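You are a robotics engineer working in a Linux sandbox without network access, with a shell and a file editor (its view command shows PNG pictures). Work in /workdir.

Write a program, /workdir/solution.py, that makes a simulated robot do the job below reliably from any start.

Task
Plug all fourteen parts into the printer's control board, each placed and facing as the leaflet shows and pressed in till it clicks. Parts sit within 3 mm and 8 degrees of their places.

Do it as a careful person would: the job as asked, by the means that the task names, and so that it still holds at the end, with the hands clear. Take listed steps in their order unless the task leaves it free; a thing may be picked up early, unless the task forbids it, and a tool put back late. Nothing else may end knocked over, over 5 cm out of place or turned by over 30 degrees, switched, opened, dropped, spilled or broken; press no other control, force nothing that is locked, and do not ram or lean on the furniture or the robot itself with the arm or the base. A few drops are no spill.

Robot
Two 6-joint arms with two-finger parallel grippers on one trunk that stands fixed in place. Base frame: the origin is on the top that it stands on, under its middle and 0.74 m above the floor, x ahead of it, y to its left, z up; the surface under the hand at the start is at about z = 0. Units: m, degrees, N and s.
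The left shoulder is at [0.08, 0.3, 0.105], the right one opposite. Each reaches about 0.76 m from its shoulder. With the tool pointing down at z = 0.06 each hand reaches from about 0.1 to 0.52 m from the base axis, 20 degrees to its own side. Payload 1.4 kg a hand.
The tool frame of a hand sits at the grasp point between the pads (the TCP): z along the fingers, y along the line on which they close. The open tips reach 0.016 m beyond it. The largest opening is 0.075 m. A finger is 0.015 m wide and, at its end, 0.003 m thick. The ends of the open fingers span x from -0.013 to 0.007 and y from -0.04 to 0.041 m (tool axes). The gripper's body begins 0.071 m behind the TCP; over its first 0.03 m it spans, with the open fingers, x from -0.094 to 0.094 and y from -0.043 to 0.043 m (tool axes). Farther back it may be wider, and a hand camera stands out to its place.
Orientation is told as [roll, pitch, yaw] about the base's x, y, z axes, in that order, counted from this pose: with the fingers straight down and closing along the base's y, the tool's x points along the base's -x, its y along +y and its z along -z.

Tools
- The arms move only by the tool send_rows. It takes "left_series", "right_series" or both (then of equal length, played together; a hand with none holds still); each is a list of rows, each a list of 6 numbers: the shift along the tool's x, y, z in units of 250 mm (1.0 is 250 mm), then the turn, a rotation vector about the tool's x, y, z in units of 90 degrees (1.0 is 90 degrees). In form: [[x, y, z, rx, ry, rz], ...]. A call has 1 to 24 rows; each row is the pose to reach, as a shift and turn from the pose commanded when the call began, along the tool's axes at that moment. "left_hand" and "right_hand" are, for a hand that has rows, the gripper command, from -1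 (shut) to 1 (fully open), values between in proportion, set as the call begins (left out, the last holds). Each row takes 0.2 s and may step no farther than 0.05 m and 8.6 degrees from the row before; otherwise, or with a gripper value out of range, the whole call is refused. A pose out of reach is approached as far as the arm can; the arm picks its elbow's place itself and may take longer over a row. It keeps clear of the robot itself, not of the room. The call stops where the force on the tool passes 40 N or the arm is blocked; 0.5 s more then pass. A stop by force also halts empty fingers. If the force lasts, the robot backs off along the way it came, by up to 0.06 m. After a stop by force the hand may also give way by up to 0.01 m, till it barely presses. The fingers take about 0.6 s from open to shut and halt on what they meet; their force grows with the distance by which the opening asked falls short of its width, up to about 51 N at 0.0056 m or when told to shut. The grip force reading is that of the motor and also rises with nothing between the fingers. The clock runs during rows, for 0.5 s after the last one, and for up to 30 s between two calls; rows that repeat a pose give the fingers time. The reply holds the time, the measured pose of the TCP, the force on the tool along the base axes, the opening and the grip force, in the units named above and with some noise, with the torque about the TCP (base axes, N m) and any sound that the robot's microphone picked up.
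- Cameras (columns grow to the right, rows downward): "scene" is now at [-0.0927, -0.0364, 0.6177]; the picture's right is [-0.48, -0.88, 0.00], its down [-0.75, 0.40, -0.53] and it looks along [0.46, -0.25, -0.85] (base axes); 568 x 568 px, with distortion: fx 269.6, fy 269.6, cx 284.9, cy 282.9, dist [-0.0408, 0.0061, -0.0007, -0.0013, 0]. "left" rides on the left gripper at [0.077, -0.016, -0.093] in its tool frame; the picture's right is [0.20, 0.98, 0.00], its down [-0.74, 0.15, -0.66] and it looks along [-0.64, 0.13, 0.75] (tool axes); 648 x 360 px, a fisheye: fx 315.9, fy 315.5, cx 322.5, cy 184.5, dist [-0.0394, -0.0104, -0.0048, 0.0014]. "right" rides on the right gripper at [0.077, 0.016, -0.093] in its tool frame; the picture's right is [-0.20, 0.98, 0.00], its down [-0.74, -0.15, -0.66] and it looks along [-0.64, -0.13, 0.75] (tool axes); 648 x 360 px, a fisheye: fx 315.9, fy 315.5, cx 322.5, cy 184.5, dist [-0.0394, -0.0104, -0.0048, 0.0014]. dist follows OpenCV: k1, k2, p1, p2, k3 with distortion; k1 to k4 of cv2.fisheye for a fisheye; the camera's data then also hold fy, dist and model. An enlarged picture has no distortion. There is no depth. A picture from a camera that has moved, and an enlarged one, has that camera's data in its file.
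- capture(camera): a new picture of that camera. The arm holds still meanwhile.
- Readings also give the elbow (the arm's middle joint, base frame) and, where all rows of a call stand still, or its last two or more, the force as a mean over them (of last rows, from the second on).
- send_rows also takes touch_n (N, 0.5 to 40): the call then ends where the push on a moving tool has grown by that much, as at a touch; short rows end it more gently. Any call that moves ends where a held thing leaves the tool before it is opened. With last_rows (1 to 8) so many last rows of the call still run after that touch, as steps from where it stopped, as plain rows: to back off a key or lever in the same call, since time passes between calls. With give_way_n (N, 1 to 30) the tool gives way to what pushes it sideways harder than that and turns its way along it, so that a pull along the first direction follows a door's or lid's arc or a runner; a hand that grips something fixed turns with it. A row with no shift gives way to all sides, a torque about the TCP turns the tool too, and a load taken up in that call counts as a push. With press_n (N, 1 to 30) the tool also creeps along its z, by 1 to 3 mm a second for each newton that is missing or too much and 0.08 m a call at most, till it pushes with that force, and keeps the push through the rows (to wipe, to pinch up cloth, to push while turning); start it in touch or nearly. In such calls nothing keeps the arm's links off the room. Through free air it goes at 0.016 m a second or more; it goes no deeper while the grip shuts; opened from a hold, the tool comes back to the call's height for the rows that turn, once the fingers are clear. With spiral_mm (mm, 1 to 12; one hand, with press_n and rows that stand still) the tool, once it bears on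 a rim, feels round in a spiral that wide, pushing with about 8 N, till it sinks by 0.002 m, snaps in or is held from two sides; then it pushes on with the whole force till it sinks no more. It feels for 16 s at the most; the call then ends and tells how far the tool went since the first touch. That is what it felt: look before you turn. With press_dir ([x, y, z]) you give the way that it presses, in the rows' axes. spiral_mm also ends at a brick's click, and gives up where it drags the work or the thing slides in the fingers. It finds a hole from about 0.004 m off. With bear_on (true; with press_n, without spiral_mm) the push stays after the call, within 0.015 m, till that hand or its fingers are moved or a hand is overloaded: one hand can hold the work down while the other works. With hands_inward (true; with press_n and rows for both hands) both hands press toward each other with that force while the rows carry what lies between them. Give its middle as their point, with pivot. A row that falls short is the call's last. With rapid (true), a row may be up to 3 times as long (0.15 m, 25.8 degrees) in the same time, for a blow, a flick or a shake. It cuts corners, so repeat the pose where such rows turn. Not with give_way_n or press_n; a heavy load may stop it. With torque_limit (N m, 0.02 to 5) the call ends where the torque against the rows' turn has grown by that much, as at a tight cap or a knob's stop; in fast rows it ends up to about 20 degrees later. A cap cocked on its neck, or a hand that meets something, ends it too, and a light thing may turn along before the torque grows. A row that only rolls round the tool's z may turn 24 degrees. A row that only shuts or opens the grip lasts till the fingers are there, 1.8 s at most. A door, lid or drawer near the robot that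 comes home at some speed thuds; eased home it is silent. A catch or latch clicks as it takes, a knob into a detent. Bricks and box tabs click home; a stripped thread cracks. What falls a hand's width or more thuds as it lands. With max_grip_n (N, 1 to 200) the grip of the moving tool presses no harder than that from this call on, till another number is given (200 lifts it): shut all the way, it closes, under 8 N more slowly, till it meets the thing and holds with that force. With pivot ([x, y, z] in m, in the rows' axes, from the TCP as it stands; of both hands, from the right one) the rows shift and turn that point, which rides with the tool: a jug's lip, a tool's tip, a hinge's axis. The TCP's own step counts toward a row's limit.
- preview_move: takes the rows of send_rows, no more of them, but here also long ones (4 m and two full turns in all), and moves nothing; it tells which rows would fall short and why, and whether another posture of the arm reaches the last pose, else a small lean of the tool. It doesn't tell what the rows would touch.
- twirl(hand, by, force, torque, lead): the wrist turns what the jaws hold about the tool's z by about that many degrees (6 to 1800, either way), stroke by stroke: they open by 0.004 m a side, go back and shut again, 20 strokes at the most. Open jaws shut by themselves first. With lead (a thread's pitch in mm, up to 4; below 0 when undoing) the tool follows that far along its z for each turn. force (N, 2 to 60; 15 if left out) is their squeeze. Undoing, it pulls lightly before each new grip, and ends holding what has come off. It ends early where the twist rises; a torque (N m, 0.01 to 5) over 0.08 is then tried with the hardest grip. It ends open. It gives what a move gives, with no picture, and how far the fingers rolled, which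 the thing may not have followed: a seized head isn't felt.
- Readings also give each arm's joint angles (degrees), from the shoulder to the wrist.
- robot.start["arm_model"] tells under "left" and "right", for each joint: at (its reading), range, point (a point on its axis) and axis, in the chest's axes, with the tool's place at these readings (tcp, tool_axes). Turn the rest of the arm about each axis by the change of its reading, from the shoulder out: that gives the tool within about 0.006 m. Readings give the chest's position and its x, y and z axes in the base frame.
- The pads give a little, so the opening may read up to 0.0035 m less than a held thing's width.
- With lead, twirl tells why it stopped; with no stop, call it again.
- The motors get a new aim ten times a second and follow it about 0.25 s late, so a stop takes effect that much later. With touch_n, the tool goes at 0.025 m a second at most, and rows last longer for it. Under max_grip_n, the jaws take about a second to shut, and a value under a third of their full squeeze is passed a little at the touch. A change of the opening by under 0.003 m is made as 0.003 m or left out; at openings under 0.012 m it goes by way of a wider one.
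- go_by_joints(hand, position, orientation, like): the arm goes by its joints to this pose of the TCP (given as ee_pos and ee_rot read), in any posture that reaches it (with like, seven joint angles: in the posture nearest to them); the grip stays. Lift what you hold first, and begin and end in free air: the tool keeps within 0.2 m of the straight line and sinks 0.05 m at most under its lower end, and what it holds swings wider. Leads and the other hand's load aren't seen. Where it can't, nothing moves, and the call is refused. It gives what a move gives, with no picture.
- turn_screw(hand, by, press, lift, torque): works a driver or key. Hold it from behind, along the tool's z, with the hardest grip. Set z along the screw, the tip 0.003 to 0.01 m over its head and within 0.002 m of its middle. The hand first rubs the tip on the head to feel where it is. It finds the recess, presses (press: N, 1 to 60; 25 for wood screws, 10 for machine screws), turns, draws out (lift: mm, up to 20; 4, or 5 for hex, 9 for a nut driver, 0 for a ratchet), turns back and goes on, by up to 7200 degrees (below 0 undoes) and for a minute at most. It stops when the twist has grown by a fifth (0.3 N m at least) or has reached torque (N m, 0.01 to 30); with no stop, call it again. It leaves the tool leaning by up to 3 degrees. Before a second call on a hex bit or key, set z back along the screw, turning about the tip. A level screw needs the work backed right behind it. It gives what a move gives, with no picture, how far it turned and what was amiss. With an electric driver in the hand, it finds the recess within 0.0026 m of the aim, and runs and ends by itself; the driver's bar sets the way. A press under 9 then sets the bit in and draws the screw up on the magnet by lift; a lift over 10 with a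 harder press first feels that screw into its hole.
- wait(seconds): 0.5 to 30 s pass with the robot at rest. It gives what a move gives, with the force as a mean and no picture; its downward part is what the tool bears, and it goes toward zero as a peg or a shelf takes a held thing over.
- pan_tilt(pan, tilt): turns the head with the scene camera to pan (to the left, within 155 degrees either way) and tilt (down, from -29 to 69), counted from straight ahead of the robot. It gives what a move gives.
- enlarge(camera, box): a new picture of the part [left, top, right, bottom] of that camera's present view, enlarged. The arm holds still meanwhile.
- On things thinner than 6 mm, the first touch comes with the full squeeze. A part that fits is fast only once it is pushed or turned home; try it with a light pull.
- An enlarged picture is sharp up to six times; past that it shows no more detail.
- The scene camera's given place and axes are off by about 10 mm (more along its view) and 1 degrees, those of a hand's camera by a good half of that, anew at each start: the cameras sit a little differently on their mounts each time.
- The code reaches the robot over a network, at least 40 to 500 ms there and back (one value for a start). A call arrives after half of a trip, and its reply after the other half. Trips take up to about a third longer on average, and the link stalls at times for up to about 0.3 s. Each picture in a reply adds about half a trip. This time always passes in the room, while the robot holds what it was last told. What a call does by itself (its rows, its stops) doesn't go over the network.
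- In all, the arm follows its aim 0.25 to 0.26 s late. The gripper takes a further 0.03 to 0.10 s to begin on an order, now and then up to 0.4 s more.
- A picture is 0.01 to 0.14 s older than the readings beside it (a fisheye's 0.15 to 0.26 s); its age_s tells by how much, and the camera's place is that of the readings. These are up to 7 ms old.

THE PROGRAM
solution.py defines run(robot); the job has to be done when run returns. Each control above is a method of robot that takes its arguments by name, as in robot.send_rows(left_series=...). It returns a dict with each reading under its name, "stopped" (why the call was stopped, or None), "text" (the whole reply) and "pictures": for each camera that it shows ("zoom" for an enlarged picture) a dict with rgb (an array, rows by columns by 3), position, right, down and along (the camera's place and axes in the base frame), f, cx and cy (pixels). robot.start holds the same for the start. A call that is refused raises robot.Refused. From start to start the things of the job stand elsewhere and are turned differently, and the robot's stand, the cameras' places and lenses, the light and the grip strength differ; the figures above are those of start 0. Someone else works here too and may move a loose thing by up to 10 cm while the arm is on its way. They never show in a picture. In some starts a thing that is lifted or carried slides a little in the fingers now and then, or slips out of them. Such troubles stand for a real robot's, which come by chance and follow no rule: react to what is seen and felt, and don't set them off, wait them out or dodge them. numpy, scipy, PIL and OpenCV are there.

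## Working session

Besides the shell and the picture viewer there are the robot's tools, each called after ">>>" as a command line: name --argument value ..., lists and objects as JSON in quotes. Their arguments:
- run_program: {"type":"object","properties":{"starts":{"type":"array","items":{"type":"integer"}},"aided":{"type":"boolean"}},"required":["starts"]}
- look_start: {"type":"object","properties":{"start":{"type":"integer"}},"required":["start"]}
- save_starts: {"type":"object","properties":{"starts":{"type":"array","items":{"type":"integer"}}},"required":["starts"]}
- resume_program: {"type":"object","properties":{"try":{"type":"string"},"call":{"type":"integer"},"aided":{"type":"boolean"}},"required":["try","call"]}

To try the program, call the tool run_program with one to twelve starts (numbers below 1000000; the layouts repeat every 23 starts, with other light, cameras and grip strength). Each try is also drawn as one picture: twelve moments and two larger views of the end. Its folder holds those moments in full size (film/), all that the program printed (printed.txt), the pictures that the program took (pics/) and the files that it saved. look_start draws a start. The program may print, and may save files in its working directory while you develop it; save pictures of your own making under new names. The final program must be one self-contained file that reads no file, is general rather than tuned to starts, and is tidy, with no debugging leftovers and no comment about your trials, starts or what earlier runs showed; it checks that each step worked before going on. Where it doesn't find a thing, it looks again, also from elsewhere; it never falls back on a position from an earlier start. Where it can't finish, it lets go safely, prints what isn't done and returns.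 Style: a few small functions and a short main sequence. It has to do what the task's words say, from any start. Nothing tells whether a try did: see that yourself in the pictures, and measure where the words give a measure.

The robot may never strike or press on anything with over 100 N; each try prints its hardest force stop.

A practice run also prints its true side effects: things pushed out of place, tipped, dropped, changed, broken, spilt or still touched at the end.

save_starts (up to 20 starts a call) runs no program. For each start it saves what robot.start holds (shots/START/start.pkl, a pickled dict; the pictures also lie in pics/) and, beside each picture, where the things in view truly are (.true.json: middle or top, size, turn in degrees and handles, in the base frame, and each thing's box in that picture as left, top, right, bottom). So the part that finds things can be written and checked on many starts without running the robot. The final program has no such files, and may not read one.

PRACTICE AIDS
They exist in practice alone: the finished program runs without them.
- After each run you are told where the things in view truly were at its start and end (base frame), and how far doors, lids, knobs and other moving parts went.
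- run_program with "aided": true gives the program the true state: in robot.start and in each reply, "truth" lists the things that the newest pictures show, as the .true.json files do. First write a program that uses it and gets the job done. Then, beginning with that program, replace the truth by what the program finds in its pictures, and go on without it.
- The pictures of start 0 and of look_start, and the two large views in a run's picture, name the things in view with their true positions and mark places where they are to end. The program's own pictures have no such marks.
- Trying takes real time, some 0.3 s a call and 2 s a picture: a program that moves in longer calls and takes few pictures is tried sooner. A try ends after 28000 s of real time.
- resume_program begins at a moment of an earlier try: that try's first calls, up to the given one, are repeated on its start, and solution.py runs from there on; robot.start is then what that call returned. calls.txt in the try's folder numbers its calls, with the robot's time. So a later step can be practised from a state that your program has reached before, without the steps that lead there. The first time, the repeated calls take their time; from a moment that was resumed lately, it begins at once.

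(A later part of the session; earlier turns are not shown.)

```bash
cd /workdir; cat src/c_room.py src/d_arm.py
```

```text
# ---------------------------------------------------------------- keeping clear

def finger_points():
    """Points on the fingers: x, y, z, and the side to which each goes as the fingers open."""
    points = []
    for level in (15.7, 13, 10, 7, 4, 0, -4, -8, -12, -16, -21, -26, -31, -36, -42, -48, -55):
        _, near, far, inner, outer = (np.interp(-level, -FINGER[:, 0], column) for column in FINGER.T)
        points += [(x, side * y, level, side) for x, y, side in grid((near, -2, far), (inner, outer), (-1, 1))]
        points += [(far, side * (inner + outer) / 2, level, side) for side in (-1, 1)]
    return np.array(points)


HAND = finger_points()
TIPS = np.array([(5.3, 0, 15.7, 1), (-5.6, 0, 15.7, 1)]).T
BODY = np.vstack([grid(np.linspace(-96, 76, 10), np.linspace(-45, 45, 5), (-69,)),
                  *[grid((x,), np.linspace(-45, 45, 5), (z,))
                    for x, z in ((-94, -54), (-105, -64), (93, -78), (110, -100), (118, -130))],
                  grid((-90, -44, 0), (-42, 0, 42), (-100, -135, -170, -205))])
PAD, TIP = np.array([0, 0, 11.0]), np.array([0, 0, 15.7])
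SPOT = np.array([500, 900])


class Room:
    """Height maps of the given things, the leaflets, the trays and the robot's stand."""

    def __init__(self, origin, things):
        solids = [place(T, v) for shape, T in [(STAND, shift(-origin)), *things] for v in shape.corners]
        solids += [block("grey", 200, y, 0, 62, 370, 250)[1] for y in (-620, 620)]
        self.height = np.zeros(2 * SPOT, np.float32)
        self.height[:] = np.maximum(np.arange(2 * SPOT[0]) - SPOT[0] - 212, 0)[:, None] * 1.4
        for v in sorted(solids, key=lambda v: v[:, 2].max()):
            hull = cv2.convexHull(np.rint(v[:, 1::-1] + SPOT[::-1]).astype(np.int32))
            cv2.fillConvexPoly(self.height, hull, float(v[:, 2].max()))
        self.maps = {}

    def under(self, points, margin):
        """The greatest height within a margin of each point; with a margin below 0, the least."""
        if margin not in self.maps:
            grow = cv2.dilate if margin > 0 else cv2.erode
            self.maps[margin] = grow(self.height, np.ones((2 * abs(margin) + 1,) * 2, np.uint8))
        cell = np.clip(np.rint(points[..., :2]).astype(int) + SPOT, 0, 2 * SPOT - 1)
        return self.maps[margin][cell[..., 0], cell[..., 1]]

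    def above(self, poses, points, margin):
        """How far these points stay above everything, at each of the poses."""
        world = points @ poses[..., :3, :3].swapaxes(-1, -2) + poses[..., None, :3, 3]
        return (world[..., 2] - self.under(world, margin)).min(-1)

    def clearance(self, tools, opening, margin):
        points = HAND[:, :3] + np.multiply.outer(np.multiply.outer(opening, HAND[:, 3]), (0, 0.5, 0))
        return np.minimum(self.above(tools, points, margin), self.above(tools, BODY, 15) - 3)

    def free_spots(self, foot):
        """Level places with room round them, and how unhandy each is for an arm that stands there."""
        spots = grid(range(-185, 170, 20), range(-320, 321, 20), [0])
        spots[:, 2] = self.under(spots, 28)
        spots = spots[spots[:, 2] - self.under(spots, -28) < 0.5]
        return spots, abs(norm(spots - foot[:3, 3], axis=1) - 270) / 8

    def hides(self, eyes, target):
        """Whether anything stands between each eye and the target."""
        rays = target + (eyes - target)[:, None] * np.linspace(0.05, 1, 60)[:, None]
        return (rays[..., 2] < self.under(rays, 1)).any(1)


# ---------------------------------------------------------------- arms

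# Each joint's place on the link before it, its axis, how far it is used, and its dead band.
JOINTS = [((0, 0, 0), 2), ((20, 0, 105), 1), ((0, 0, 264), 1), ((245, 0, 60), 1), ((74, 0, 0), 2), ((0, 0, 0), 0)]
LOW, HIGH = np.radians([(-140, -84, -84, -84.8, -84, -114), (140, 114, 80, 84.8, 84, 114)])
SPARE, INWARD = np.radians([3, 92])
FRICTION = np.radians([0.35, 1.0, -0.9, 0.6, 0.6, 0.55])
STIFFNESS = np.array([80, 80, 80, 10, 10, 10]) * 1000
# Dying shakes, which leave each joint in the middle of its dead band.
SHAKE, SHORT_SHAKE = (np.outer([*np.repeat(np.linspace(1.8, 0.6, n) * (-1) ** np.arange(n), 2), 0, 0], FRICTION)
                      for n in (11, 5))
FLANGE = pose(spin(1, 90), (166.3, 0, -44))
# How large the errors may be of the foot, the joints' zeros, their sag and the camera's mount.
DOUBTS = np.r_[[30, 30, 8], np.repeat([1.5, 2], [3, 6]) * DEGREE, np.array([0.01, 0.5, 0.5, 1, 1, 1]) * DEGREE,
               np.repeat([4, 0.6 * DEGREE], 3)]
LOOKS = np.array([pose(spin(2, yaw) @ spin(1, lean) @ spin(0, roll) @ DOWN)
                  for yaw, lean, roll in grid(range(0, 360, 15), range(-40, 31, 10), range(-40, 41, 20))])


class Hitch(Exception):
    """A step didn't work, so look again."""


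def links(q):
    T, frames = np.eye(4), []
    for (at, axis), a in zip(JOINTS, np.moveaxis(q, -1, 0)):
        M, i, j = np.zeros(np.shape(a) + (4, 4)) + shift(at), (axis + 1) % 3, (axis + 2) % 3
        M[..., i, i], M[..., j, j], M[..., j, i], M[..., i, j] = np.cos(a), np.cos(a), np.sin(a), -np.sin(a)
        T = T @ M
        frames.append(T)
    return frames


def forward(q):
    return links(q)[-1] @ FLANGE


@np.errstate(invalid="ignore")
def backward(T):
    """The joint angles for each pose of the tool, NaN where it is too far."""
    W = np.moveaxis(T @ inv(FLANGE), (-2, -1), (0, 1))
    q1 = np.arctan2(W[1, 3], W[0, 3])
    out, side = np.cos(q1) * W[0] + np.sin(q1) * W[1], np.cos(q1) * W[1] - np.sin(q1) * W[0]
    pitch = np.arctan2(-W[2, 0], out[0])
    x, z = out[3] - 20 - 74 * np.cos(pitch), W[2, 3] - 105 + 74 * np.sin(pitch)
    span, upper, fore = np.hypot(x, z), 264, np.hypot(245, 60)
    q2 = np.arctan2(x, z) - np.arccos((span ** 2 + upper ** 2 - fore ** 2) / (2 * span * upper))
    q3 = np.arccos((span ** 2 - upper ** 2 - fore ** 2) / (2 * upper * fore)) - np.arctan2(245, 60)
    return np.stack([q1, q2, q3, pitch - q2 - q3, np.arcsin(side[0]), np.arctan2(-side[2], side[1])], -1)


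def slack(q, errors):
    """How far each joint truly is from its reading: its zero, and its sag under the hand's weight."""
    frames = links(q)
    weight = (frames[-1] @ FLANGE @ [-40, 0, -100, 1])[..., :3]
    levers = [np.cross(T[..., :3, axis], weight - T[..., :3, 3])[..., 2] for T, (_, axis) in zip(frames, JOINTS)]
    return errors[6:12] - errors[12:18] * np.stack(levers, -1) / 100


def raised(q, degrees):
    """The posture with the forearm lifted, the hand's slope kept as far as the wrist allows."""
    lift = degrees * DEGREE
    elbow = np.clip(q[2] + 50 * DEGREE, 0, lift)
    return q + [0, (elbow - lift) / 2, -elbow, np.clip(HIGH[3] - q[3], 0, (lift + elbow) / 2), 0, 0]


def lifted(tools, height):
    """The poses moved up, along the pads."""
    moved, y = tools.copy(), tools[..., :3, 1]
    moved[..., :3, 3] += height * unit(UP - y * y[..., 2:])
    return moved


def steps(postures):
    """The postures of the rows that lead through the given ones."""
    if np.isnan(postures).any():
        raise Hitch("out of reach")
    rows = []
    for a, b in zip(postures, postures[1:]):
        fine = np.linspace(a, b, 21)
        T = forward(fine)
        size = max(max(norm(A[:3, 3] - B[:3, 3]) / 40, angle(A, B) / 7.5) for A, B in zip(T, T[1:]))
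        rows += list(np.linspace(a, b, int(size * 20) + 2)[1:])
    return np.array(rows)


def clicks_in(reply):
    """How many more latches were heard to take than to let go."""
    heard = "".join(line for line in reply["text"].splitlines() if line.startswith("heard"))
    return heard.count("snap") + heard.count("click") - heard.count("pop")


class Arm:
    """One arm, with a model of how its readings differ from where it truly is."""

    def __init__(self, robot, side, origin):
        self.robot, self.side = robot, side
        self.base = shift((60, 300 if side == "left" else -300, 0))
        self.foot, self.errors = shift(-origin) @ self.base, np.zeros(len(DOUBTS))
        self.sightings, self.touches = [], []
        self.note(robot.start)
        self.aim, self.load, self.clicks = self.q, np.zeros((1, 3)), 0
        self.gains = white_balance(robot.start["pictures"][side]["rgb"])
        self.wide = Picture(robot.start["pictures"][side], 1)
        self.mount = inv(self.base @ forward(self.q)) @ self.wide.told

    def note(self, reply):
        roll, pitch, yaw = reply[self.side + "_ee_rot"]
        T = pose(spin(2, yaw) @ spin(1, pitch) @ spin(0, roll) @ DOWN, np.array(reply[self.side + "_ee_pos"]) * 1000)
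        self.q, self.opening = backward(inv(self.base) @ T), reply[self.side + "_opening"] * 1000
        return reply

    def tool(self, q=None, errors=None):
        """Where the tool truly is at these readings."""
        q, errors = self.q if q is None else q, self.errors if errors is None else errors
        return self.foot @ nudge(errors[:6]) @ forward(q + slack(q, errors))

    def lens(self, errors=None):
        """The camera's pose on the tool."""
        return nudge((self.errors if errors is None else errors)[18:]) @ self.mount

    def solve(self, T, spare=SPARE):
        """The readings that put the tool at each pose, NaN where there are none."""
        q = backward(inv(self.foot @ nudge(self.errors[:6])) @ T)
        q = q - slack(q - slack(q, self.errors), self.errors)
        ok = ((q > LOW - spare) & (q < HIGH + spare)).all(-1) & (q[..., 0] * -np.sign(self.base[1, 3]) < INWARD + spare)
        return np.where(ok[..., None], q, np.nan)

    def leaning(self, T, point, forces):
        """How far beyond its place each joint has to aim for a point on the tool at T to push with each force."""
        q = self.solve(T)
        frames = [self.foot @ nudge(self.errors[:6]) @ link for link in links(q + slack(q, self.errors))]
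        levers = [np.cross(F[:3, axis], place(T, point) - F[:3, 3]) for F, (_, axis) in zip(frames, JOINTS)]
        return forces @ np.transpose(levers) / STIFFNESS

    def picture(self, things, *ball):
        """A picture of the hand's camera, enlarged to a ball if its centre and radius are given."""
        if not ball:
            data = self.robot.capture(camera=self.side)["pictures"][self.side]
        else:
            self.wide.camera = self.tool() @ self.lens()
            data = self.robot.enlarge(camera=self.side, box=self.wide.box(*ball))["pictures"]["zoom"]
        picture = Picture(data, self.gains)
        self.q = backward(inv(self.base) @ picture.told @ inv(self.mount))
        picture.camera = self.tool() @ self.lens()
        picture.things = [(fingers(round(self.opening)), self.tool()), *things]
        return picture

    def sight(self, camera, information):
        """Learn from a picture in which the bench showed where the camera was."""
        spread = np.linalg.inv(information / 10 + np.eye(6) / 1e4) + np.diag(np.repeat([0.3, 0.1 * DEGREE], 3) ** 2)
        self.sightings.append((self.q, inv(camera), np.linalg.inv(np.linalg.cholesky(spread))))
        self.refit()

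    def refit(self):
        """Fit the model to where the camera was seen to be, and to the heights at which the fingertips touched."""
        postures, seen, weights = map(np.array, zip(*self.sightings))

        def misfit(x):
            errors = x * DOUBTS
            misses = [offset(T, BENCH.centre) for T in self.tool(postures, errors) @ self.lens(errors) @ seen]
            gaps = [(place(self.tool(q, errors), TIP)[2] - height) / 0.3 for q, height in self.touches]
            return np.r_[np.einsum("ijk,ik->ij", weights, misses).ravel(), gaps, x]

        self.errors = least_squares(misfit, self.errors / DOUBTS, loss="soft_l1", f_scale=2, max_nfev=20).x * DOUBTS

    def send(self, postures, opening=None):
        """Lead the arm through the postures."""
        rows, options = steps([self.aim, *np.clip(postures, LOW - SPARE, HIGH + SPARE)]), {}
        if opening is not None:
            options[self.side + "_hand"] = float(np.clip(opening / 37.5 - 1, -1, 1))
        for k in range(0, len(rows), 24):
            moves = inv(forward(self.aim)) @ forward(rows[k:k + 24])
            options[self.side + "_series"] = [(offset(T) / np.repeat([250, np.pi / 2], 3)).tolist() for T in moves]
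            try:
                reply = self.note(self.robot.send_rows(**options))
            except self.robot.Refused as refusal:
                raise Hitch(refusal) from refusal
            self.aim, self.clicks = rows[k:k + 24][-1], self.clicks + clicks_in(reply)
            if reply["stopped"]:
                self.aim = self.q
                raise Hitch(reply["stopped"])

    def fingers_to(self, opening):
        self.send([self.aim], opening)

    def miss(self, T):
        return place(self.tool(), PAD) - place(T, PAD)

    def glide(self, T, pace=5):
        """Go straight to a pose, each joint aiming ahead by its dead band."""
        start = self.tool(self.aim)
        move = offset(inv(start) @ T)
        shares = np.linspace(0, 1, int(max(norm(move[:3]) / pace, norm(move[3:]) / DEGREE / 3)) + 2)[1:]
        path = self.solve(np.array([start @ nudge(move * share) for share in [*shares, 1, 1, 1]]))
        self.send([*path + np.clip(6 * (path[-1] - self.aim), -abs(FRICTION), abs(FRICTION)), path[-1]])

    def reach(self, T):
        """Go down to a pose in two stages; the second makes up for what friction left missing in the first."""
        self.glide(lifted(T, 12))
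        self.aim = self.q
        self.glide(T)

    def settle(self, T, within):
        """Come to rest at a nearby pose in free air."""
        for trust in (1, 0.6, 0.5, 0.5):
            self.send(self.solve(T) + SHAKE)
            self.aim = self.aim + trust * (self.q - self.aim)
            if norm(self.miss(T) * [1, 1, 0.4]) < within:
                break

    def dip(self, T):
        """Settle over a pose and sink through it by the shoulder alone, so that friction can't lead the hand aside."""
        q, shoulder = self.solve(T), np.eye(6)[1]
        per_mm = shoulder / (norm(place(forward(q), PAD)[:2]) - JOINTS[1][0][0])
        self.glide(self.tool(q - 5.5 * per_mm))
        self.settle(self.tool(q - 5.5 * per_mm), 0.6)
        self.send(self.aim + shoulder * FRICTION + np.outer((0, 2, 4, 6, 8, 8), per_mm))

    def travel(self, room, goal, opening=None, shake=SHORT_SHAKE):
        """Go to a posture, lifted on the way as far as is needed to keep the hand and its load clear."""
        def cost(way):
            tools = self.tool(way)
            clear = np.minimum(room.clearance(tools, 75, 15), room.above(tools, self.load, 15))
            return len(way) + np.clip(20 - clear, 0, 50).sum()

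        ways = [steps([self.aim, *[raised(self.aim, lift)] * 2, *[raised(goal, lift)] * 2, goal])
                for lift in (3, 6, 10, 15, 22, 30)]
        self.send([*min([steps([self.aim, goal]), *ways], key=cost), goal, *goal + shake], opening)
        self.aim = self.q
        if abs(self.q - goal).max() > 6 * DEGREE:
            raise Hitch("the arm fell short")

    def views(self, room, target, away):
        """The postures from which the camera sees a point that far beyond the hand, and the ways to the camera."""
        tools = shift(target) @ LOOKS @ shift((0, 0, -away))
        q, eyes = self.solve(tools, 0), (tools @ self.lens())[:, :3, 3]
        ok = np.nonzero(np.isfinite(q[:, 0]))[0]
        ok = ok[(room.clearance(tools[ok], 75, 8) > 10) & ~room.hides(eyes[ok], target)]
        return q[ok], unit(eyes[ok] - target)
```

```bash
cd /workdir; cat src/e_plan.py src/f_look.py
```

```text
# ---------------------------------------------------------------- planning

HOVER = 35
# The orientations in which a part can rest, with their costs: in a holder, upright, lying, on its head.
FACES = [*[(0, np.eye(3))] * 2, *[(200, spin(axis, a)) for axis in (0, 1) for a in (-90, 90)], (1000, spin(0, 180))]
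HOLDER, UPRIGHT = 0, 1
Move = namedtuple("Move", "tool hold width opening goal goes_in plugs")


@cache
def grasps(kind):
    """All ways to hold a part: the tool's pose in the part's frame, the width, a cost and the number of its slope."""
    found, offsets = [], grid(range(-9, 4, 3), np.arange(5, 16 + kind.radius))
    for axis, y in enumerate(np.eye(3)):
        ticks = [np.arange(-size / 2 + 0.4, size / 2, 1.2) for size in kind.size]
        cells = grid(*ticks[:axis], [0], *ticks[axis + 1:])
        at = (cells + kind.centre)[:, None]
        within = ((at >= kind.body[:, 0]) & (at <= kind.body[:, 1]) | (y > 0)).all(2)
        ends = [np.where(within, s * kind.body[:, k, axis], -99).max(1) for k, s in enumerate((-1, 1))]
        for side, slope in product((0, 1), range(0, 360, 5)):
            z, closing = spin(axis, slope) @ ([1, 0, 0] if axis == 2 else -UP), y * (-1) ** side
            R = np.stack([np.cross(closing, z), closing, z], 1)
            x, deep = np.moveaxis(cells @ R[:, ::2] + offsets[:, None], -1, 0)
            inset = np.minimum(np.minimum(15.7 - deep, 5.3 - x), 0.75 * (x + 5.6) + 0.66 * (15.7 - deep))
            outer = [np.where(inset > -1.8, end, -99).max(1) for end in ends]
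            pads = [(inset > 0) & (deep > 0) & (end > most[:, None] - 0.8) for end, most in zip(ends, outer)]
            area = 1.44 * np.minimum(pads[0].sum(1), pads[1].sum(1))
            for k in np.nonzero((area > 17) & (np.where(pads[0], inset, 0).max(1) > 1.8) & (outer[0] > -99))[0]:
                at = kind.centre * (1 - y) + y * (outer[1][k] - outer[0][k]) / 2 - R[:, ::2] @ offsets[k]
                middles = [cells[pad[k]].mean(0) for pad in pads]
                cost = 600 / min(area[k], 90) + norm(sum(middles) * [2, 2, 0.5]) / 2 + 2 * norm(middles[0] - middles[1])
                found.append((pose(R, at), outer[0][k] + outer[1][k], cost, (2 * axis + side) * 72 + slope // 5))
    return [np.array(column) for column in zip(*found)]


def cheapest(costs, groups, count):
    """The numbers of the cheapest few of each group, the cheapest first."""
    order = np.argsort(costs)
    return order[np.tril(groups[order] == groups[order, None]).sum(1) <= count]


def reaches(arm, tools):
    return np.isfinite(arm.solve(tools, 0) + arm.solve(lifted(tools, HOVER), 0))[..., 0]


def strain(arm, tools):
    """A cost for a bent wrist, infinite out of reach."""
    return np.where(reaches(arm, tools), abs(arm.solve(tools)) @ [0, 0, 0, 3, 3, 3], np.inf)


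def resting(kind, face):
    """The part's pose as it rests on a face, with its middle over the origin."""
    T = pose(FACES[face][1]) @ shift(-kind.centre)
    return shift(-UP * place(T, kind.points)[:, 2].min()) @ T


class Planner:
    """Finds moves for a part at the pose T, among the things in the room. It shuns the grasps already tried."""

    def __init__(self, arm, room, kind, T, seat, tried):
        self.arm, self.room, self.kind, self.T, self.seat, self.tried = arm, room, kind, T, seat, tried
        self.holds, self.widths, costs, self.slopes = grasps(kind)
        edgewise = (kind is CARD) & (self.widths > 10)
        self.costs, self.places = costs + 1000 * edgewise, {}

    def picks(self, tools):
        """Which of the grasps can be made with the tool at these poses: numbers, costs, tools and openings."""
        skew = np.arccos(np.clip(((self.T @ self.holds) * tools)[:, :3, 1].sum(1), -1, 1)) / DEGREE
        k = np.nonzero(tools[:, 2, 2] < -0.7)[0]
        k = k[reaches(self.arm, tools[k])]
        shut = self.room.clearance(tools[k], self.widths[k], 1)
        k, shut = k[shut > 0.3], shut[shut > 0.3]
        extra, openings = np.full(len(k), np.inf), np.zeros(len(k))
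        for gap, margin, cost in ((7, 5, 0), (4.5, 2, 8), (2.5, 1, 20)):
            opening = np.maximum(self.widths[k] + 2 * gap + skew[k] * self.kind.radius / 50, 13)
            j = np.nonzero(np.isinf(extra))[0]
            j = j[self.room.clearance(tools[k[j]], opening[j], margin) > 0.3]
            extra[j], openings[j] = cost + skew[k[j]] / 2, opening[j]
        over_rim = self.room.clearance(tools[k], openings, 1) > shut + 1.5
        extra += 15 * over_rim * np.maximum(4 - shut, 0) + 60 * (1 + tools[k, 2, 2])
        for T in self.tried:
            extra += 110 * (angle(tools[k], T) < 25) * (norm(tools[k, :3, 3] - T[:3, 3], axis=1) < 25)
        ok = np.isfinite(extra)
        return k[ok], (self.costs[k] + extra)[ok], tools[k[ok]], openings[ok]

    def best_goal(self, k, goals, costs, margin, play=0):
        """The cheapest of the goals to which grasp k can take the part, but for some play in height; or None."""
        tools = shift(play * UP) @ goals @ self.holds[k]
        costs = costs + strain(self.arm, tools)
        j = np.argsort(costs)[:min(np.isfinite(costs).sum(), 200)]
        for opening in (self.widths[k] + 2 * margin + 5, self.widths[k]):
            j = j[self.room.clearance(tools[j], opening, margin) > 0.5]
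        return goals[j[0]] if len(j) else None

    def plug_in(self, k, costs):
        """The cheapest way to plug the part in with one of the grasps k: cost, which, goal, whether it goes in."""
        j = np.nonzero(self.holds[k, 2, 2] < -0.98)[0]
        holds, widths, ways = self.holds[k[j]], self.widths[k[j]], [(np.inf, None, None, False)]
        for seat in self.seat @ self.kind.turns if len(j) else ():
            tools = seat @ holds
            clear = np.minimum(*[self.room.clearance(tools, widths + gaps, 1) for gaps in (0, 7)])
            total = (costs[j] + 3000 * (1 + holds[:, 2, 2]) + strain(self.arm, tools) + angle(seat, self.T) / 30
                     + np.where(clear < 0, np.inf, 15 * np.maximum(4.5 - clear, 0)))
            ways.append((total.min(), j[total.argmin()], seat, True))
        return min(ways, key=lambda way: way[0])

    def tilts(self, k, costs, face):
        """The ways to set the part on a face, as (cost, which grasp, face, tilt); a little tilt rights itself."""
        (price, R), kind, holds = FACES[face], self.kind, self.holds[k]
        held, sizes = face == HOLDER, abs(R) @ kind.size
        topples = 90 if held else np.degrees(np.arctan2(sizes[:2].min(), sizes[2]))
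        price, most = price + 25 * max(22 - topples, 0), min(5 * int(topples / 9), 45 if face > UPRIGHT else 10)
        for axis, tilt in product(R[:2], range(-most, most + 1, 5)):
            lean = nudge(np.r_[0, 0, 0, axis * tilt * DEGREE], UP * kind.depth / 2)
            lean = shift(R[2] * ((kind.points @ R[2]).min() - (place(lean, kind.points) @ R[2]).min())) @ lean
            rows = (resting(kind, face) @ lean @ holds)[:, 2]
            ok = (abs(holds[:, :3, 1] @ axis) > 0.9) & (rows[:, 2] < -0.7) & (rows @ TIPS > 5 * held).all(1)
            for j in np.nonzero(ok)[0][cheapest(costs[ok], self.slopes[k[ok]], 3)]:
                yield costs[j] + price + tilt ** 2 / 8 + 60 * (1 + rows[j, 2]), j, face, lean

    def set_down(self, k, costs, faces):
        """Likewise, the cheapest way to set the part on one of the faces."""
        faces = [face for face in faces if face != HOLDER or self.kind in HOLDERS]
        options = [option for face in faces for option in self.tilts(k, costs, face)]
        for cost, j, face, lean in sorted(options, key=lambda option: option[0]):
            held = face == HOLDER
            if face not in self.places:
                self.places[face] = self.holders() if held else self.free_places(face)
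            poses, prices = self.places[face]
            goal = self.best_goal(k[j], poses @ lean, prices, *((1, 2.5) if held else (5, 0)))
            if goal is not None:
                return cost, j, goal, held
        return np.inf, None, None, False

    def onward(self, face):
        """The best grasps of the part as it rests on a face, with the cost of what they lead to."""
        rows = (resting(self.kind, face) @ self.holds)[:, 2]
        k = np.nonzero((abs(rows[:, 1]) < 0.05) & (rows[:, 2] < -0.76) & (rows @ TIPS > 0.5).all(1))[0]
        costs = self.costs + 300 * (1 + self.holds[:, 2, 2])
        for best in k[cheapest(costs[k], self.slopes[k], 1)[:4]]:
            alike = k[self.slopes[k] == self.slopes[best]]
            cost, j, goal, _ = (self.plug_in(alike, costs[alike]) if face == UPRIGHT else
                                self.set_down(alike, costs[alike], (HOLDER, UPRIGHT)))
            yield (best, costs[best] + 300) if goal is None else (alike[j], cost)

    def holders(self):
        """The part's poses in the empty holders, with costs."""
        poses = np.array([pose(spin(2, yaw), slot) for slot in HOLDERS[self.kind] for yaw in (-90, 90)])
        poses = poses[self.room.under(poses[:, :3, 3], 14) < 20]
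        return poses, norm(poses[:, :3, 3] - self.arm.foot[:3, 3], axis=1) / 20

    def free_places(self, face):
        """The part's poses on a face in free, level places from which it can be taken on, with costs."""
        room = self.room
        spots, costs = room.free_spots(self.arm.foot)
        costs += norm(spots - self.T[:3, 3], axis=1) / 40
        costs += 15 * sum(norm(spots - T[:3, 3], axis=1) < 50 for T in self.tried)
        turned = np.array([pose(spin(2, yaw)) for yaw in range(0, 360, 15)]) @ resting(self.kind, face)
        poses = np.vstack([shift(spot) @ turned for spot in spots])
        onward = [np.where(room.clearance(poses @ self.holds[k], self.widths[k] + 14, 6) > 0, cost, np.inf)
                  + strain(self.arm, poses @ self.holds[k]) for k, cost in self.onward(face)]
        costs = np.repeat(costs, len(turned)) + np.min(onward, 0)
        return poses[np.isfinite(costs)], costs[np.isfinite(costs)]

    def attempts(self):
        """The tool's poses for all grasps: square to the part, then ever more askew, so that the fingers turn it."""
        tools, pivot = self.T @ self.holds, place(self.T, UP * self.kind.depth / 2)
        righted = nudge(np.r_[0, 0, 0, np.cross(self.T[:3, 2], UP)], pivot) @ tools
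        yield [righted] * int(self.T[2, 2] > 0.96) or [tools]
        for rolls, yaws in (((-10, 0, 10), (-20, 0, 20)), ((-22, 22), (-35, -15, 0, 15, 35))):
            yield [tools @ nudge(np.radians([0, 0, 0, roll, 0, yaw]), PAD) for roll, yaw in product(rolls, yaws)]

    def next_move(self):
        """Into the socket, else upright, else to a handier place."""
        for attempt in self.attempts():
            k, costs, tools, openings = map(np.concatenate, zip(*map(self.picks, attempt)))
            best = plug = self.plug_in(k, costs)
            if plug[0] > 300:
                best = min(plug, self.set_down(k, costs + 150, range(len(FACES))), key=lambda way: way[0])
            _, j, goal, goes_in = best
            if goal is not None:
                return Move(tools[j], self.holds[k[j]], self.widths[k[j]], openings[j], goal, goes_in, best is plug)
        raise Hitch("the fingers can't get at the part")


# ---------------------------------------------------------------- looking

# How far the case may be from where it is thought to be: it can slide and turn, but stays on the mat.
SLIDING = (4, 4, 1, 0.3, 0.3, 2)


class Job:
    """The working arm and the idle one, and what is known of the case and the parts."""

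    def __init__(self, robot):
        self.robot, self.loose, self.seated = robot, list(STOCK), []
        self.gains = white_balance(robot.start["pictures"]["scene"]["rgb"])
        self.case, self.world = np.eye(4), shift((-300, 0, 0))
        self.world = inv(slide(self.head_picture(), BENCH, np.eye(4), (100, 45, 15, 5))) @ self.world
        self.origin = inv(self.world)[:3, 3] * (1 - UP)
        self.arm, self.idle = sorted((Arm(robot, side, self.origin) for side in ("left", "right")),
                                     key=lambda arm: norm(arm.foot[:3, 3]))
        self.random = np.random.default_rng(0)

    def fixed(self):
        """The mat, the case and the parts that are plugged in."""
        return [(GROUND, np.eye(4)), (CASE, self.case), *[(kind, self.case @ seat) for kind, seat in self.seated]]

    def room(self, *more):
        return Room(self.origin, [*self.fixed(), *self.loose, *more])

    def unknown_room(self):
        """A room in which parts may lie anywhere."""
        return self.room((Shape([block("grey", 10, 0, 0, 55, 400, 800)]), np.eye(4)))

    def head_picture(self, box=None):
        reply = self.robot.enlarge(camera="scene", box=box) if box else self.robot.capture(camera="scene")
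        picture = Picture(reply["pictures"]["zoom" if box else "scene"], self.gains)
        picture.camera, picture.things = self.world @ picture.told, self.fixed()
        return picture


def calibrate(job):
    """Look at the bench from very different postures to learn the arm's errors."""
    arm, room = job.arm, job.unknown_room()
    options = np.vstack([arm.views(room, target, 65)[0] for target in grid((-20, 40), (-60, 0, 60), [56])])
    options = options[((arm.tool(options) @ arm.lens())[:, 2, 2] < -0.7) & (options[:, 1] > -45 * DEGREE)]
    chosen = [options[norm(options - [options[:, 0].mean(), 0, 0, 1.4, 0, 0], axis=1).argmin()]]
    while len(chosen) < 11:
        chosen.append(options[norm((options[:, None] - chosen) * [1, 1, 1, 1, 2, 0.6], axis=2).min(1).argmax()])
    while chosen:
        nearest = abs(np.array(chosen) - arm.q).max(1).argmin() if arm.sightings else 0
        with suppress(Hitch):
            arm.travel(room, chosen.pop(nearest), 75)
            picture = arm.picture([])
            T = slide(picture, BENCH, np.eye(4), (12, 4) if len(arm.sightings) < 4 else ())
            T, information, match = fit([picture], BENCH, T, (12, 8, 5, 3, 2, 1, 1), (15, 4))
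            if match > 0.3:
                arm.sight(inv(T) @ picture.camera, information)
    if len(arm.sightings) < 4:
        raise Hitch("the hand's camera doesn't find the board")
    job.origin = (arm.base[:3, 3] - arm.foot[:3, 3] - arm.errors[:3]) * (1 - UP)


def touch_down(job):
    """Touch a free spot, to learn how far the fingertips are from the camera."""
    arm, room = job.arm, job.room()
    spots, costs = room.free_spots(arm.foot)
    for spot in spots[np.argsort(costs + norm(spots, axis=1) / 40)[:30:10]]:
        tools = np.array([pose(spin(2, yaw) @ DOWN, spot + TIP) for yaw in range(0, 360, 30)])
        tool = tools[np.argmin(strain(arm, tools) - 10 * room.clearance(tools, 20, 8))]
        with suppress(Hitch):
            arm.travel(room, arm.solve(lifted(tool, HOVER)), 20, SHAKE)
            arm.reach(lifted(tool, -6))
            touch, miss = (arm.q, spot[2] - 0.2), arm.miss(tool)[2]
            arm.glide(lifted(tool, HOVER), 8)
            if abs(miss) < 4.5:
                arm.touches.append(touch)
                return arm.refit()


def park(job):
    """Take the arms out of the head's view and each other's way."""
    for arm, swing in ((job.idle, 20), (job.arm, 115)):
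        goal = np.radians([np.sign(arm.base[1, 3]) * swing, 0, 8, 80, 0, 0])
        if abs(arm.q - goal).max() > 5 * DEGREE:
            arm.travel(job.room() if arm.touches else job.unknown_room(), goal, 75, SHAKE[-2:])


def gather(job, pictures, regions, kinds):
    """The parts that the pictures show, each let down along its line of sight till it rests on something."""
    wanted = Counter(kind for kind, _ in STEPS if kind in kinds) - Counter(kind for kind, _ in job.seated)
    seen = [(*result, kind, picture) for picture, points in zip(pictures, regions)
            for kind in wanted for result in spot(picture, kind, points)]
    bare, parts = Room(job.origin, job.fixed()), []
    for odds, area, T, kind, picture in sorted(seen, key=lambda result: -result[0]):
        poses = np.array([shift(unit(T[:3, 3] - picture.camera[:3, 3]) * far) @ T for far in range(-40, 30)])
        T = poses[np.argmax([*(bare.above(poses, kind.points, -1)[:-1] < 0), True])]
        least = max(700 if kind is FAN else 80, area / 2)
        if wanted[kind] and odds > least and all(apart((kind, T), part) > 13 for part in parts):
            wanted[kind] -= 1
            parts.append((kind, T))
    return parts


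def apart(*parts):
    return norm(np.subtract(*[place(T, kind.centre) for kind, T in parts]))


def region(centre, half):
    xs, ys = (np.arange(c - h, c + h, 2) for c, h in zip(centre, half))
    return grid(xs[xs < 214], ys, [15]).reshape(-1, len(ys), 3)


def find_case(job, wide, tiles):
    """Correct the head's pictures by the mat, then find the case in them."""
    T = slide(wide, GROUND, np.eye(4), (5,))
    job.world = inv(fit(tiles, GROUND, T, (14, 9, 6, 4, 2.5, 1.5), (15, 1.5))[0]) @ job.world
    for picture in (wide, *tiles):
        picture.camera = job.world @ picture.told
    fits = [fit(tiles, CASE, T, (6, 4, 2.5, 1.5), SLIDING)
            for T in (job.case, slide(wide, CASE, job.case, (35, 15, 10, 10, 4)))]
    job.case = level(max(fits, key=lambda result: result[2])[0])
    for picture in tiles:
        picture.things = job.fixed()


def survey(job):
    """Find the case and the loose parts from the head. A known part stays where it agrees, or may be hidden."""
    park(job)
    wide, centres = job.head_picture(), grid([0], (-270, 0, 270), [0])
    tiles = [job.head_picture(wide.box(centre, 270)) for centre in centres]
    find_case(job, wide, tiles)
    seen = gather(job, tiles, [region(centre, (230, 155)) for centre in centres], KINDS - {FAN})
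    new = [part for part in seen if all(old[0] is not part[0] or apart(old, part) > 20 for old in job.loose)]
    job.loose.sort(key=lambda old: min([apart(old, part) for part in seen if part[0] is old[0]], default=0))
    known, job.loose = new + job.loose, []
    for part in known:
        if sum(kind is part[0] for kind, _ in job.loose + job.seated) < sum(kind is part[0] for kind, _ in STEPS):
            job.loose.append(part)


def sweep(job, kind, near):
    """Search with the hand's camera, which also sees behind things, and yield the poses of what it finds."""
    arm, room = job.arm, job.unknown_room()
    for target in sorted(grid((-130, 0, 130), range(-350, 351, 140), [56]), key=lambda target: norm(target - near)):
        q, ways = arm.views(room, target, 65)
        with suppress(Hitch):
            if len(q):
                arm.travel(room, q[np.argmin(abs(q - arm.q).max(1) - 4 * ways[:, 2])], 75)
                picture = arm.picture([(STAND, shift(-job.origin)), *job.fixed()])
                yield from (T for _, T in gather(job, [picture], [region(target, (130, 130))], {kind}))


def close_picture(job, kind, T, earlier):
    """A close picture of the part, from a side from which the earlier ones don't show it."""
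    arm, centre = job.arm, place(T, kind.centre)
    q, ways = arm.views(job.room(), centre, 60)
    if not len(q):
        raise Hitch("no view of the part")
    had = np.reshape([unit(picture.camera[:3, 3] - centre) for picture in earlier], (-1, 3))
    shown = np.maximum(abs(ways @ T[:3, 1:3]), abs(had @ T[:3, 1:3]).max(0, initial=0))
    costs = (5 * abs(ways[:, 2] - 0.8) + 15 * np.maximum(ways @ had.T - 0.75, 0).sum(1)
             + 5 * np.maximum(0.55 - shown, 0).sum(1) * (len(kind.turns) == 1) * len(had)
             + 2 * np.maximum(-0.6 - q[:, 1], 0) + abs(q - arm.q) @ [1, 1, 1, 0.7, 0.7, 0.5])
    arm.travel(job.room((kind, T)), q[np.argmin(costs + job.random.uniform(0, 0.4, len(q)))], 75)
    return arm.picture(job.fixed(), centre, kind.radius + 16)


def locate(pictures, kind, guess):
    """The part's pose in two close pictures."""
    first, second = (guesses(picture, kind, place(guess, kind.centre), 12, 4) for picture in pictures)
    centre = crossing(pictures, [place(poses[0], kind.centre) for poses in (first, second)])
    poses = [shift(centre - place(T, kind.centre)) @ T for T in (guess, *first, *second)]
    odds, area, T = best_poses(pictures, kind, poses)[0]
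    if odds < max(60, area / 4):
        raise Hitch("the part isn't there")
    return min(T @ kind.turns, key=lambda T: angle(T, guess))


def rested(room, kind, T, eye):
    """The pose squared up on what the part rests on, if it lies flat; it is moved along the line of sight."""
    centre = place(T, kind.centre)
    flat = nudge(np.r_[0, 0, 0, np.cross(T[:3, :3] @ np.rint(T[2, :3]), UP)], centre) @ T
    gap, ray = room.above(flat, kind.points, -1), centre - eye
    return shift(-gap * ray / ray[2]) @ flat if abs(T[2, :3]).max() > 0.993 and abs(gap) < 3 else T


def look(job, kind, guess):
    """The part's pose, from close by. More pictures are taken while it is in doubt which way round it is."""
    pictures = [close_picture(job, kind, guess, [])]
    pictures.append(close_picture(job, kind, guess, pictures))
    T, eye = locate(pictures, kind, guess), np.mean([picture.camera[:3, 3] for picture in pictures], 0)
    odds = sum(rate_flips(picture, kind, T) for picture in pictures)
    while np.diff(np.sort(odds))[-1] < 70 and len(pictures) < 4:
        pictures.append(close_picture(job, kind, T, pictures))
        odds += rate_flips(pictures[-1], kind, T)
    return rested(Room(job.origin, job.fixed()), kind, T @ kind.flips[odds.argmax()], eye)


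def candidates(job, kind, last):
    """Yield where a part of this kind may be: where one is known, where the head sees one, where the hand does."""
    def known():
        job.loose.sort(key=lambda part: (part[0] is not kind, apart(part, (kind, last))))
        while job.loose and job.loose[0][0] is kind:
            yield job.loose.pop(0)[1]

    for T in known():
        yield (last := T)
        job.loose.append((kind, T))
        break
    survey(job)
    yield from known()
    yield from sweep(job, kind, last[:3, 3])


def find(job, kind, last):
    """The pose of the loose part of this kind nearest to the last one, taken off the list; None if there is none."""
    for guess in candidates(job, kind, last):
        with suppress(Hitch):
            return look(job, kind, guess)
    return None
```

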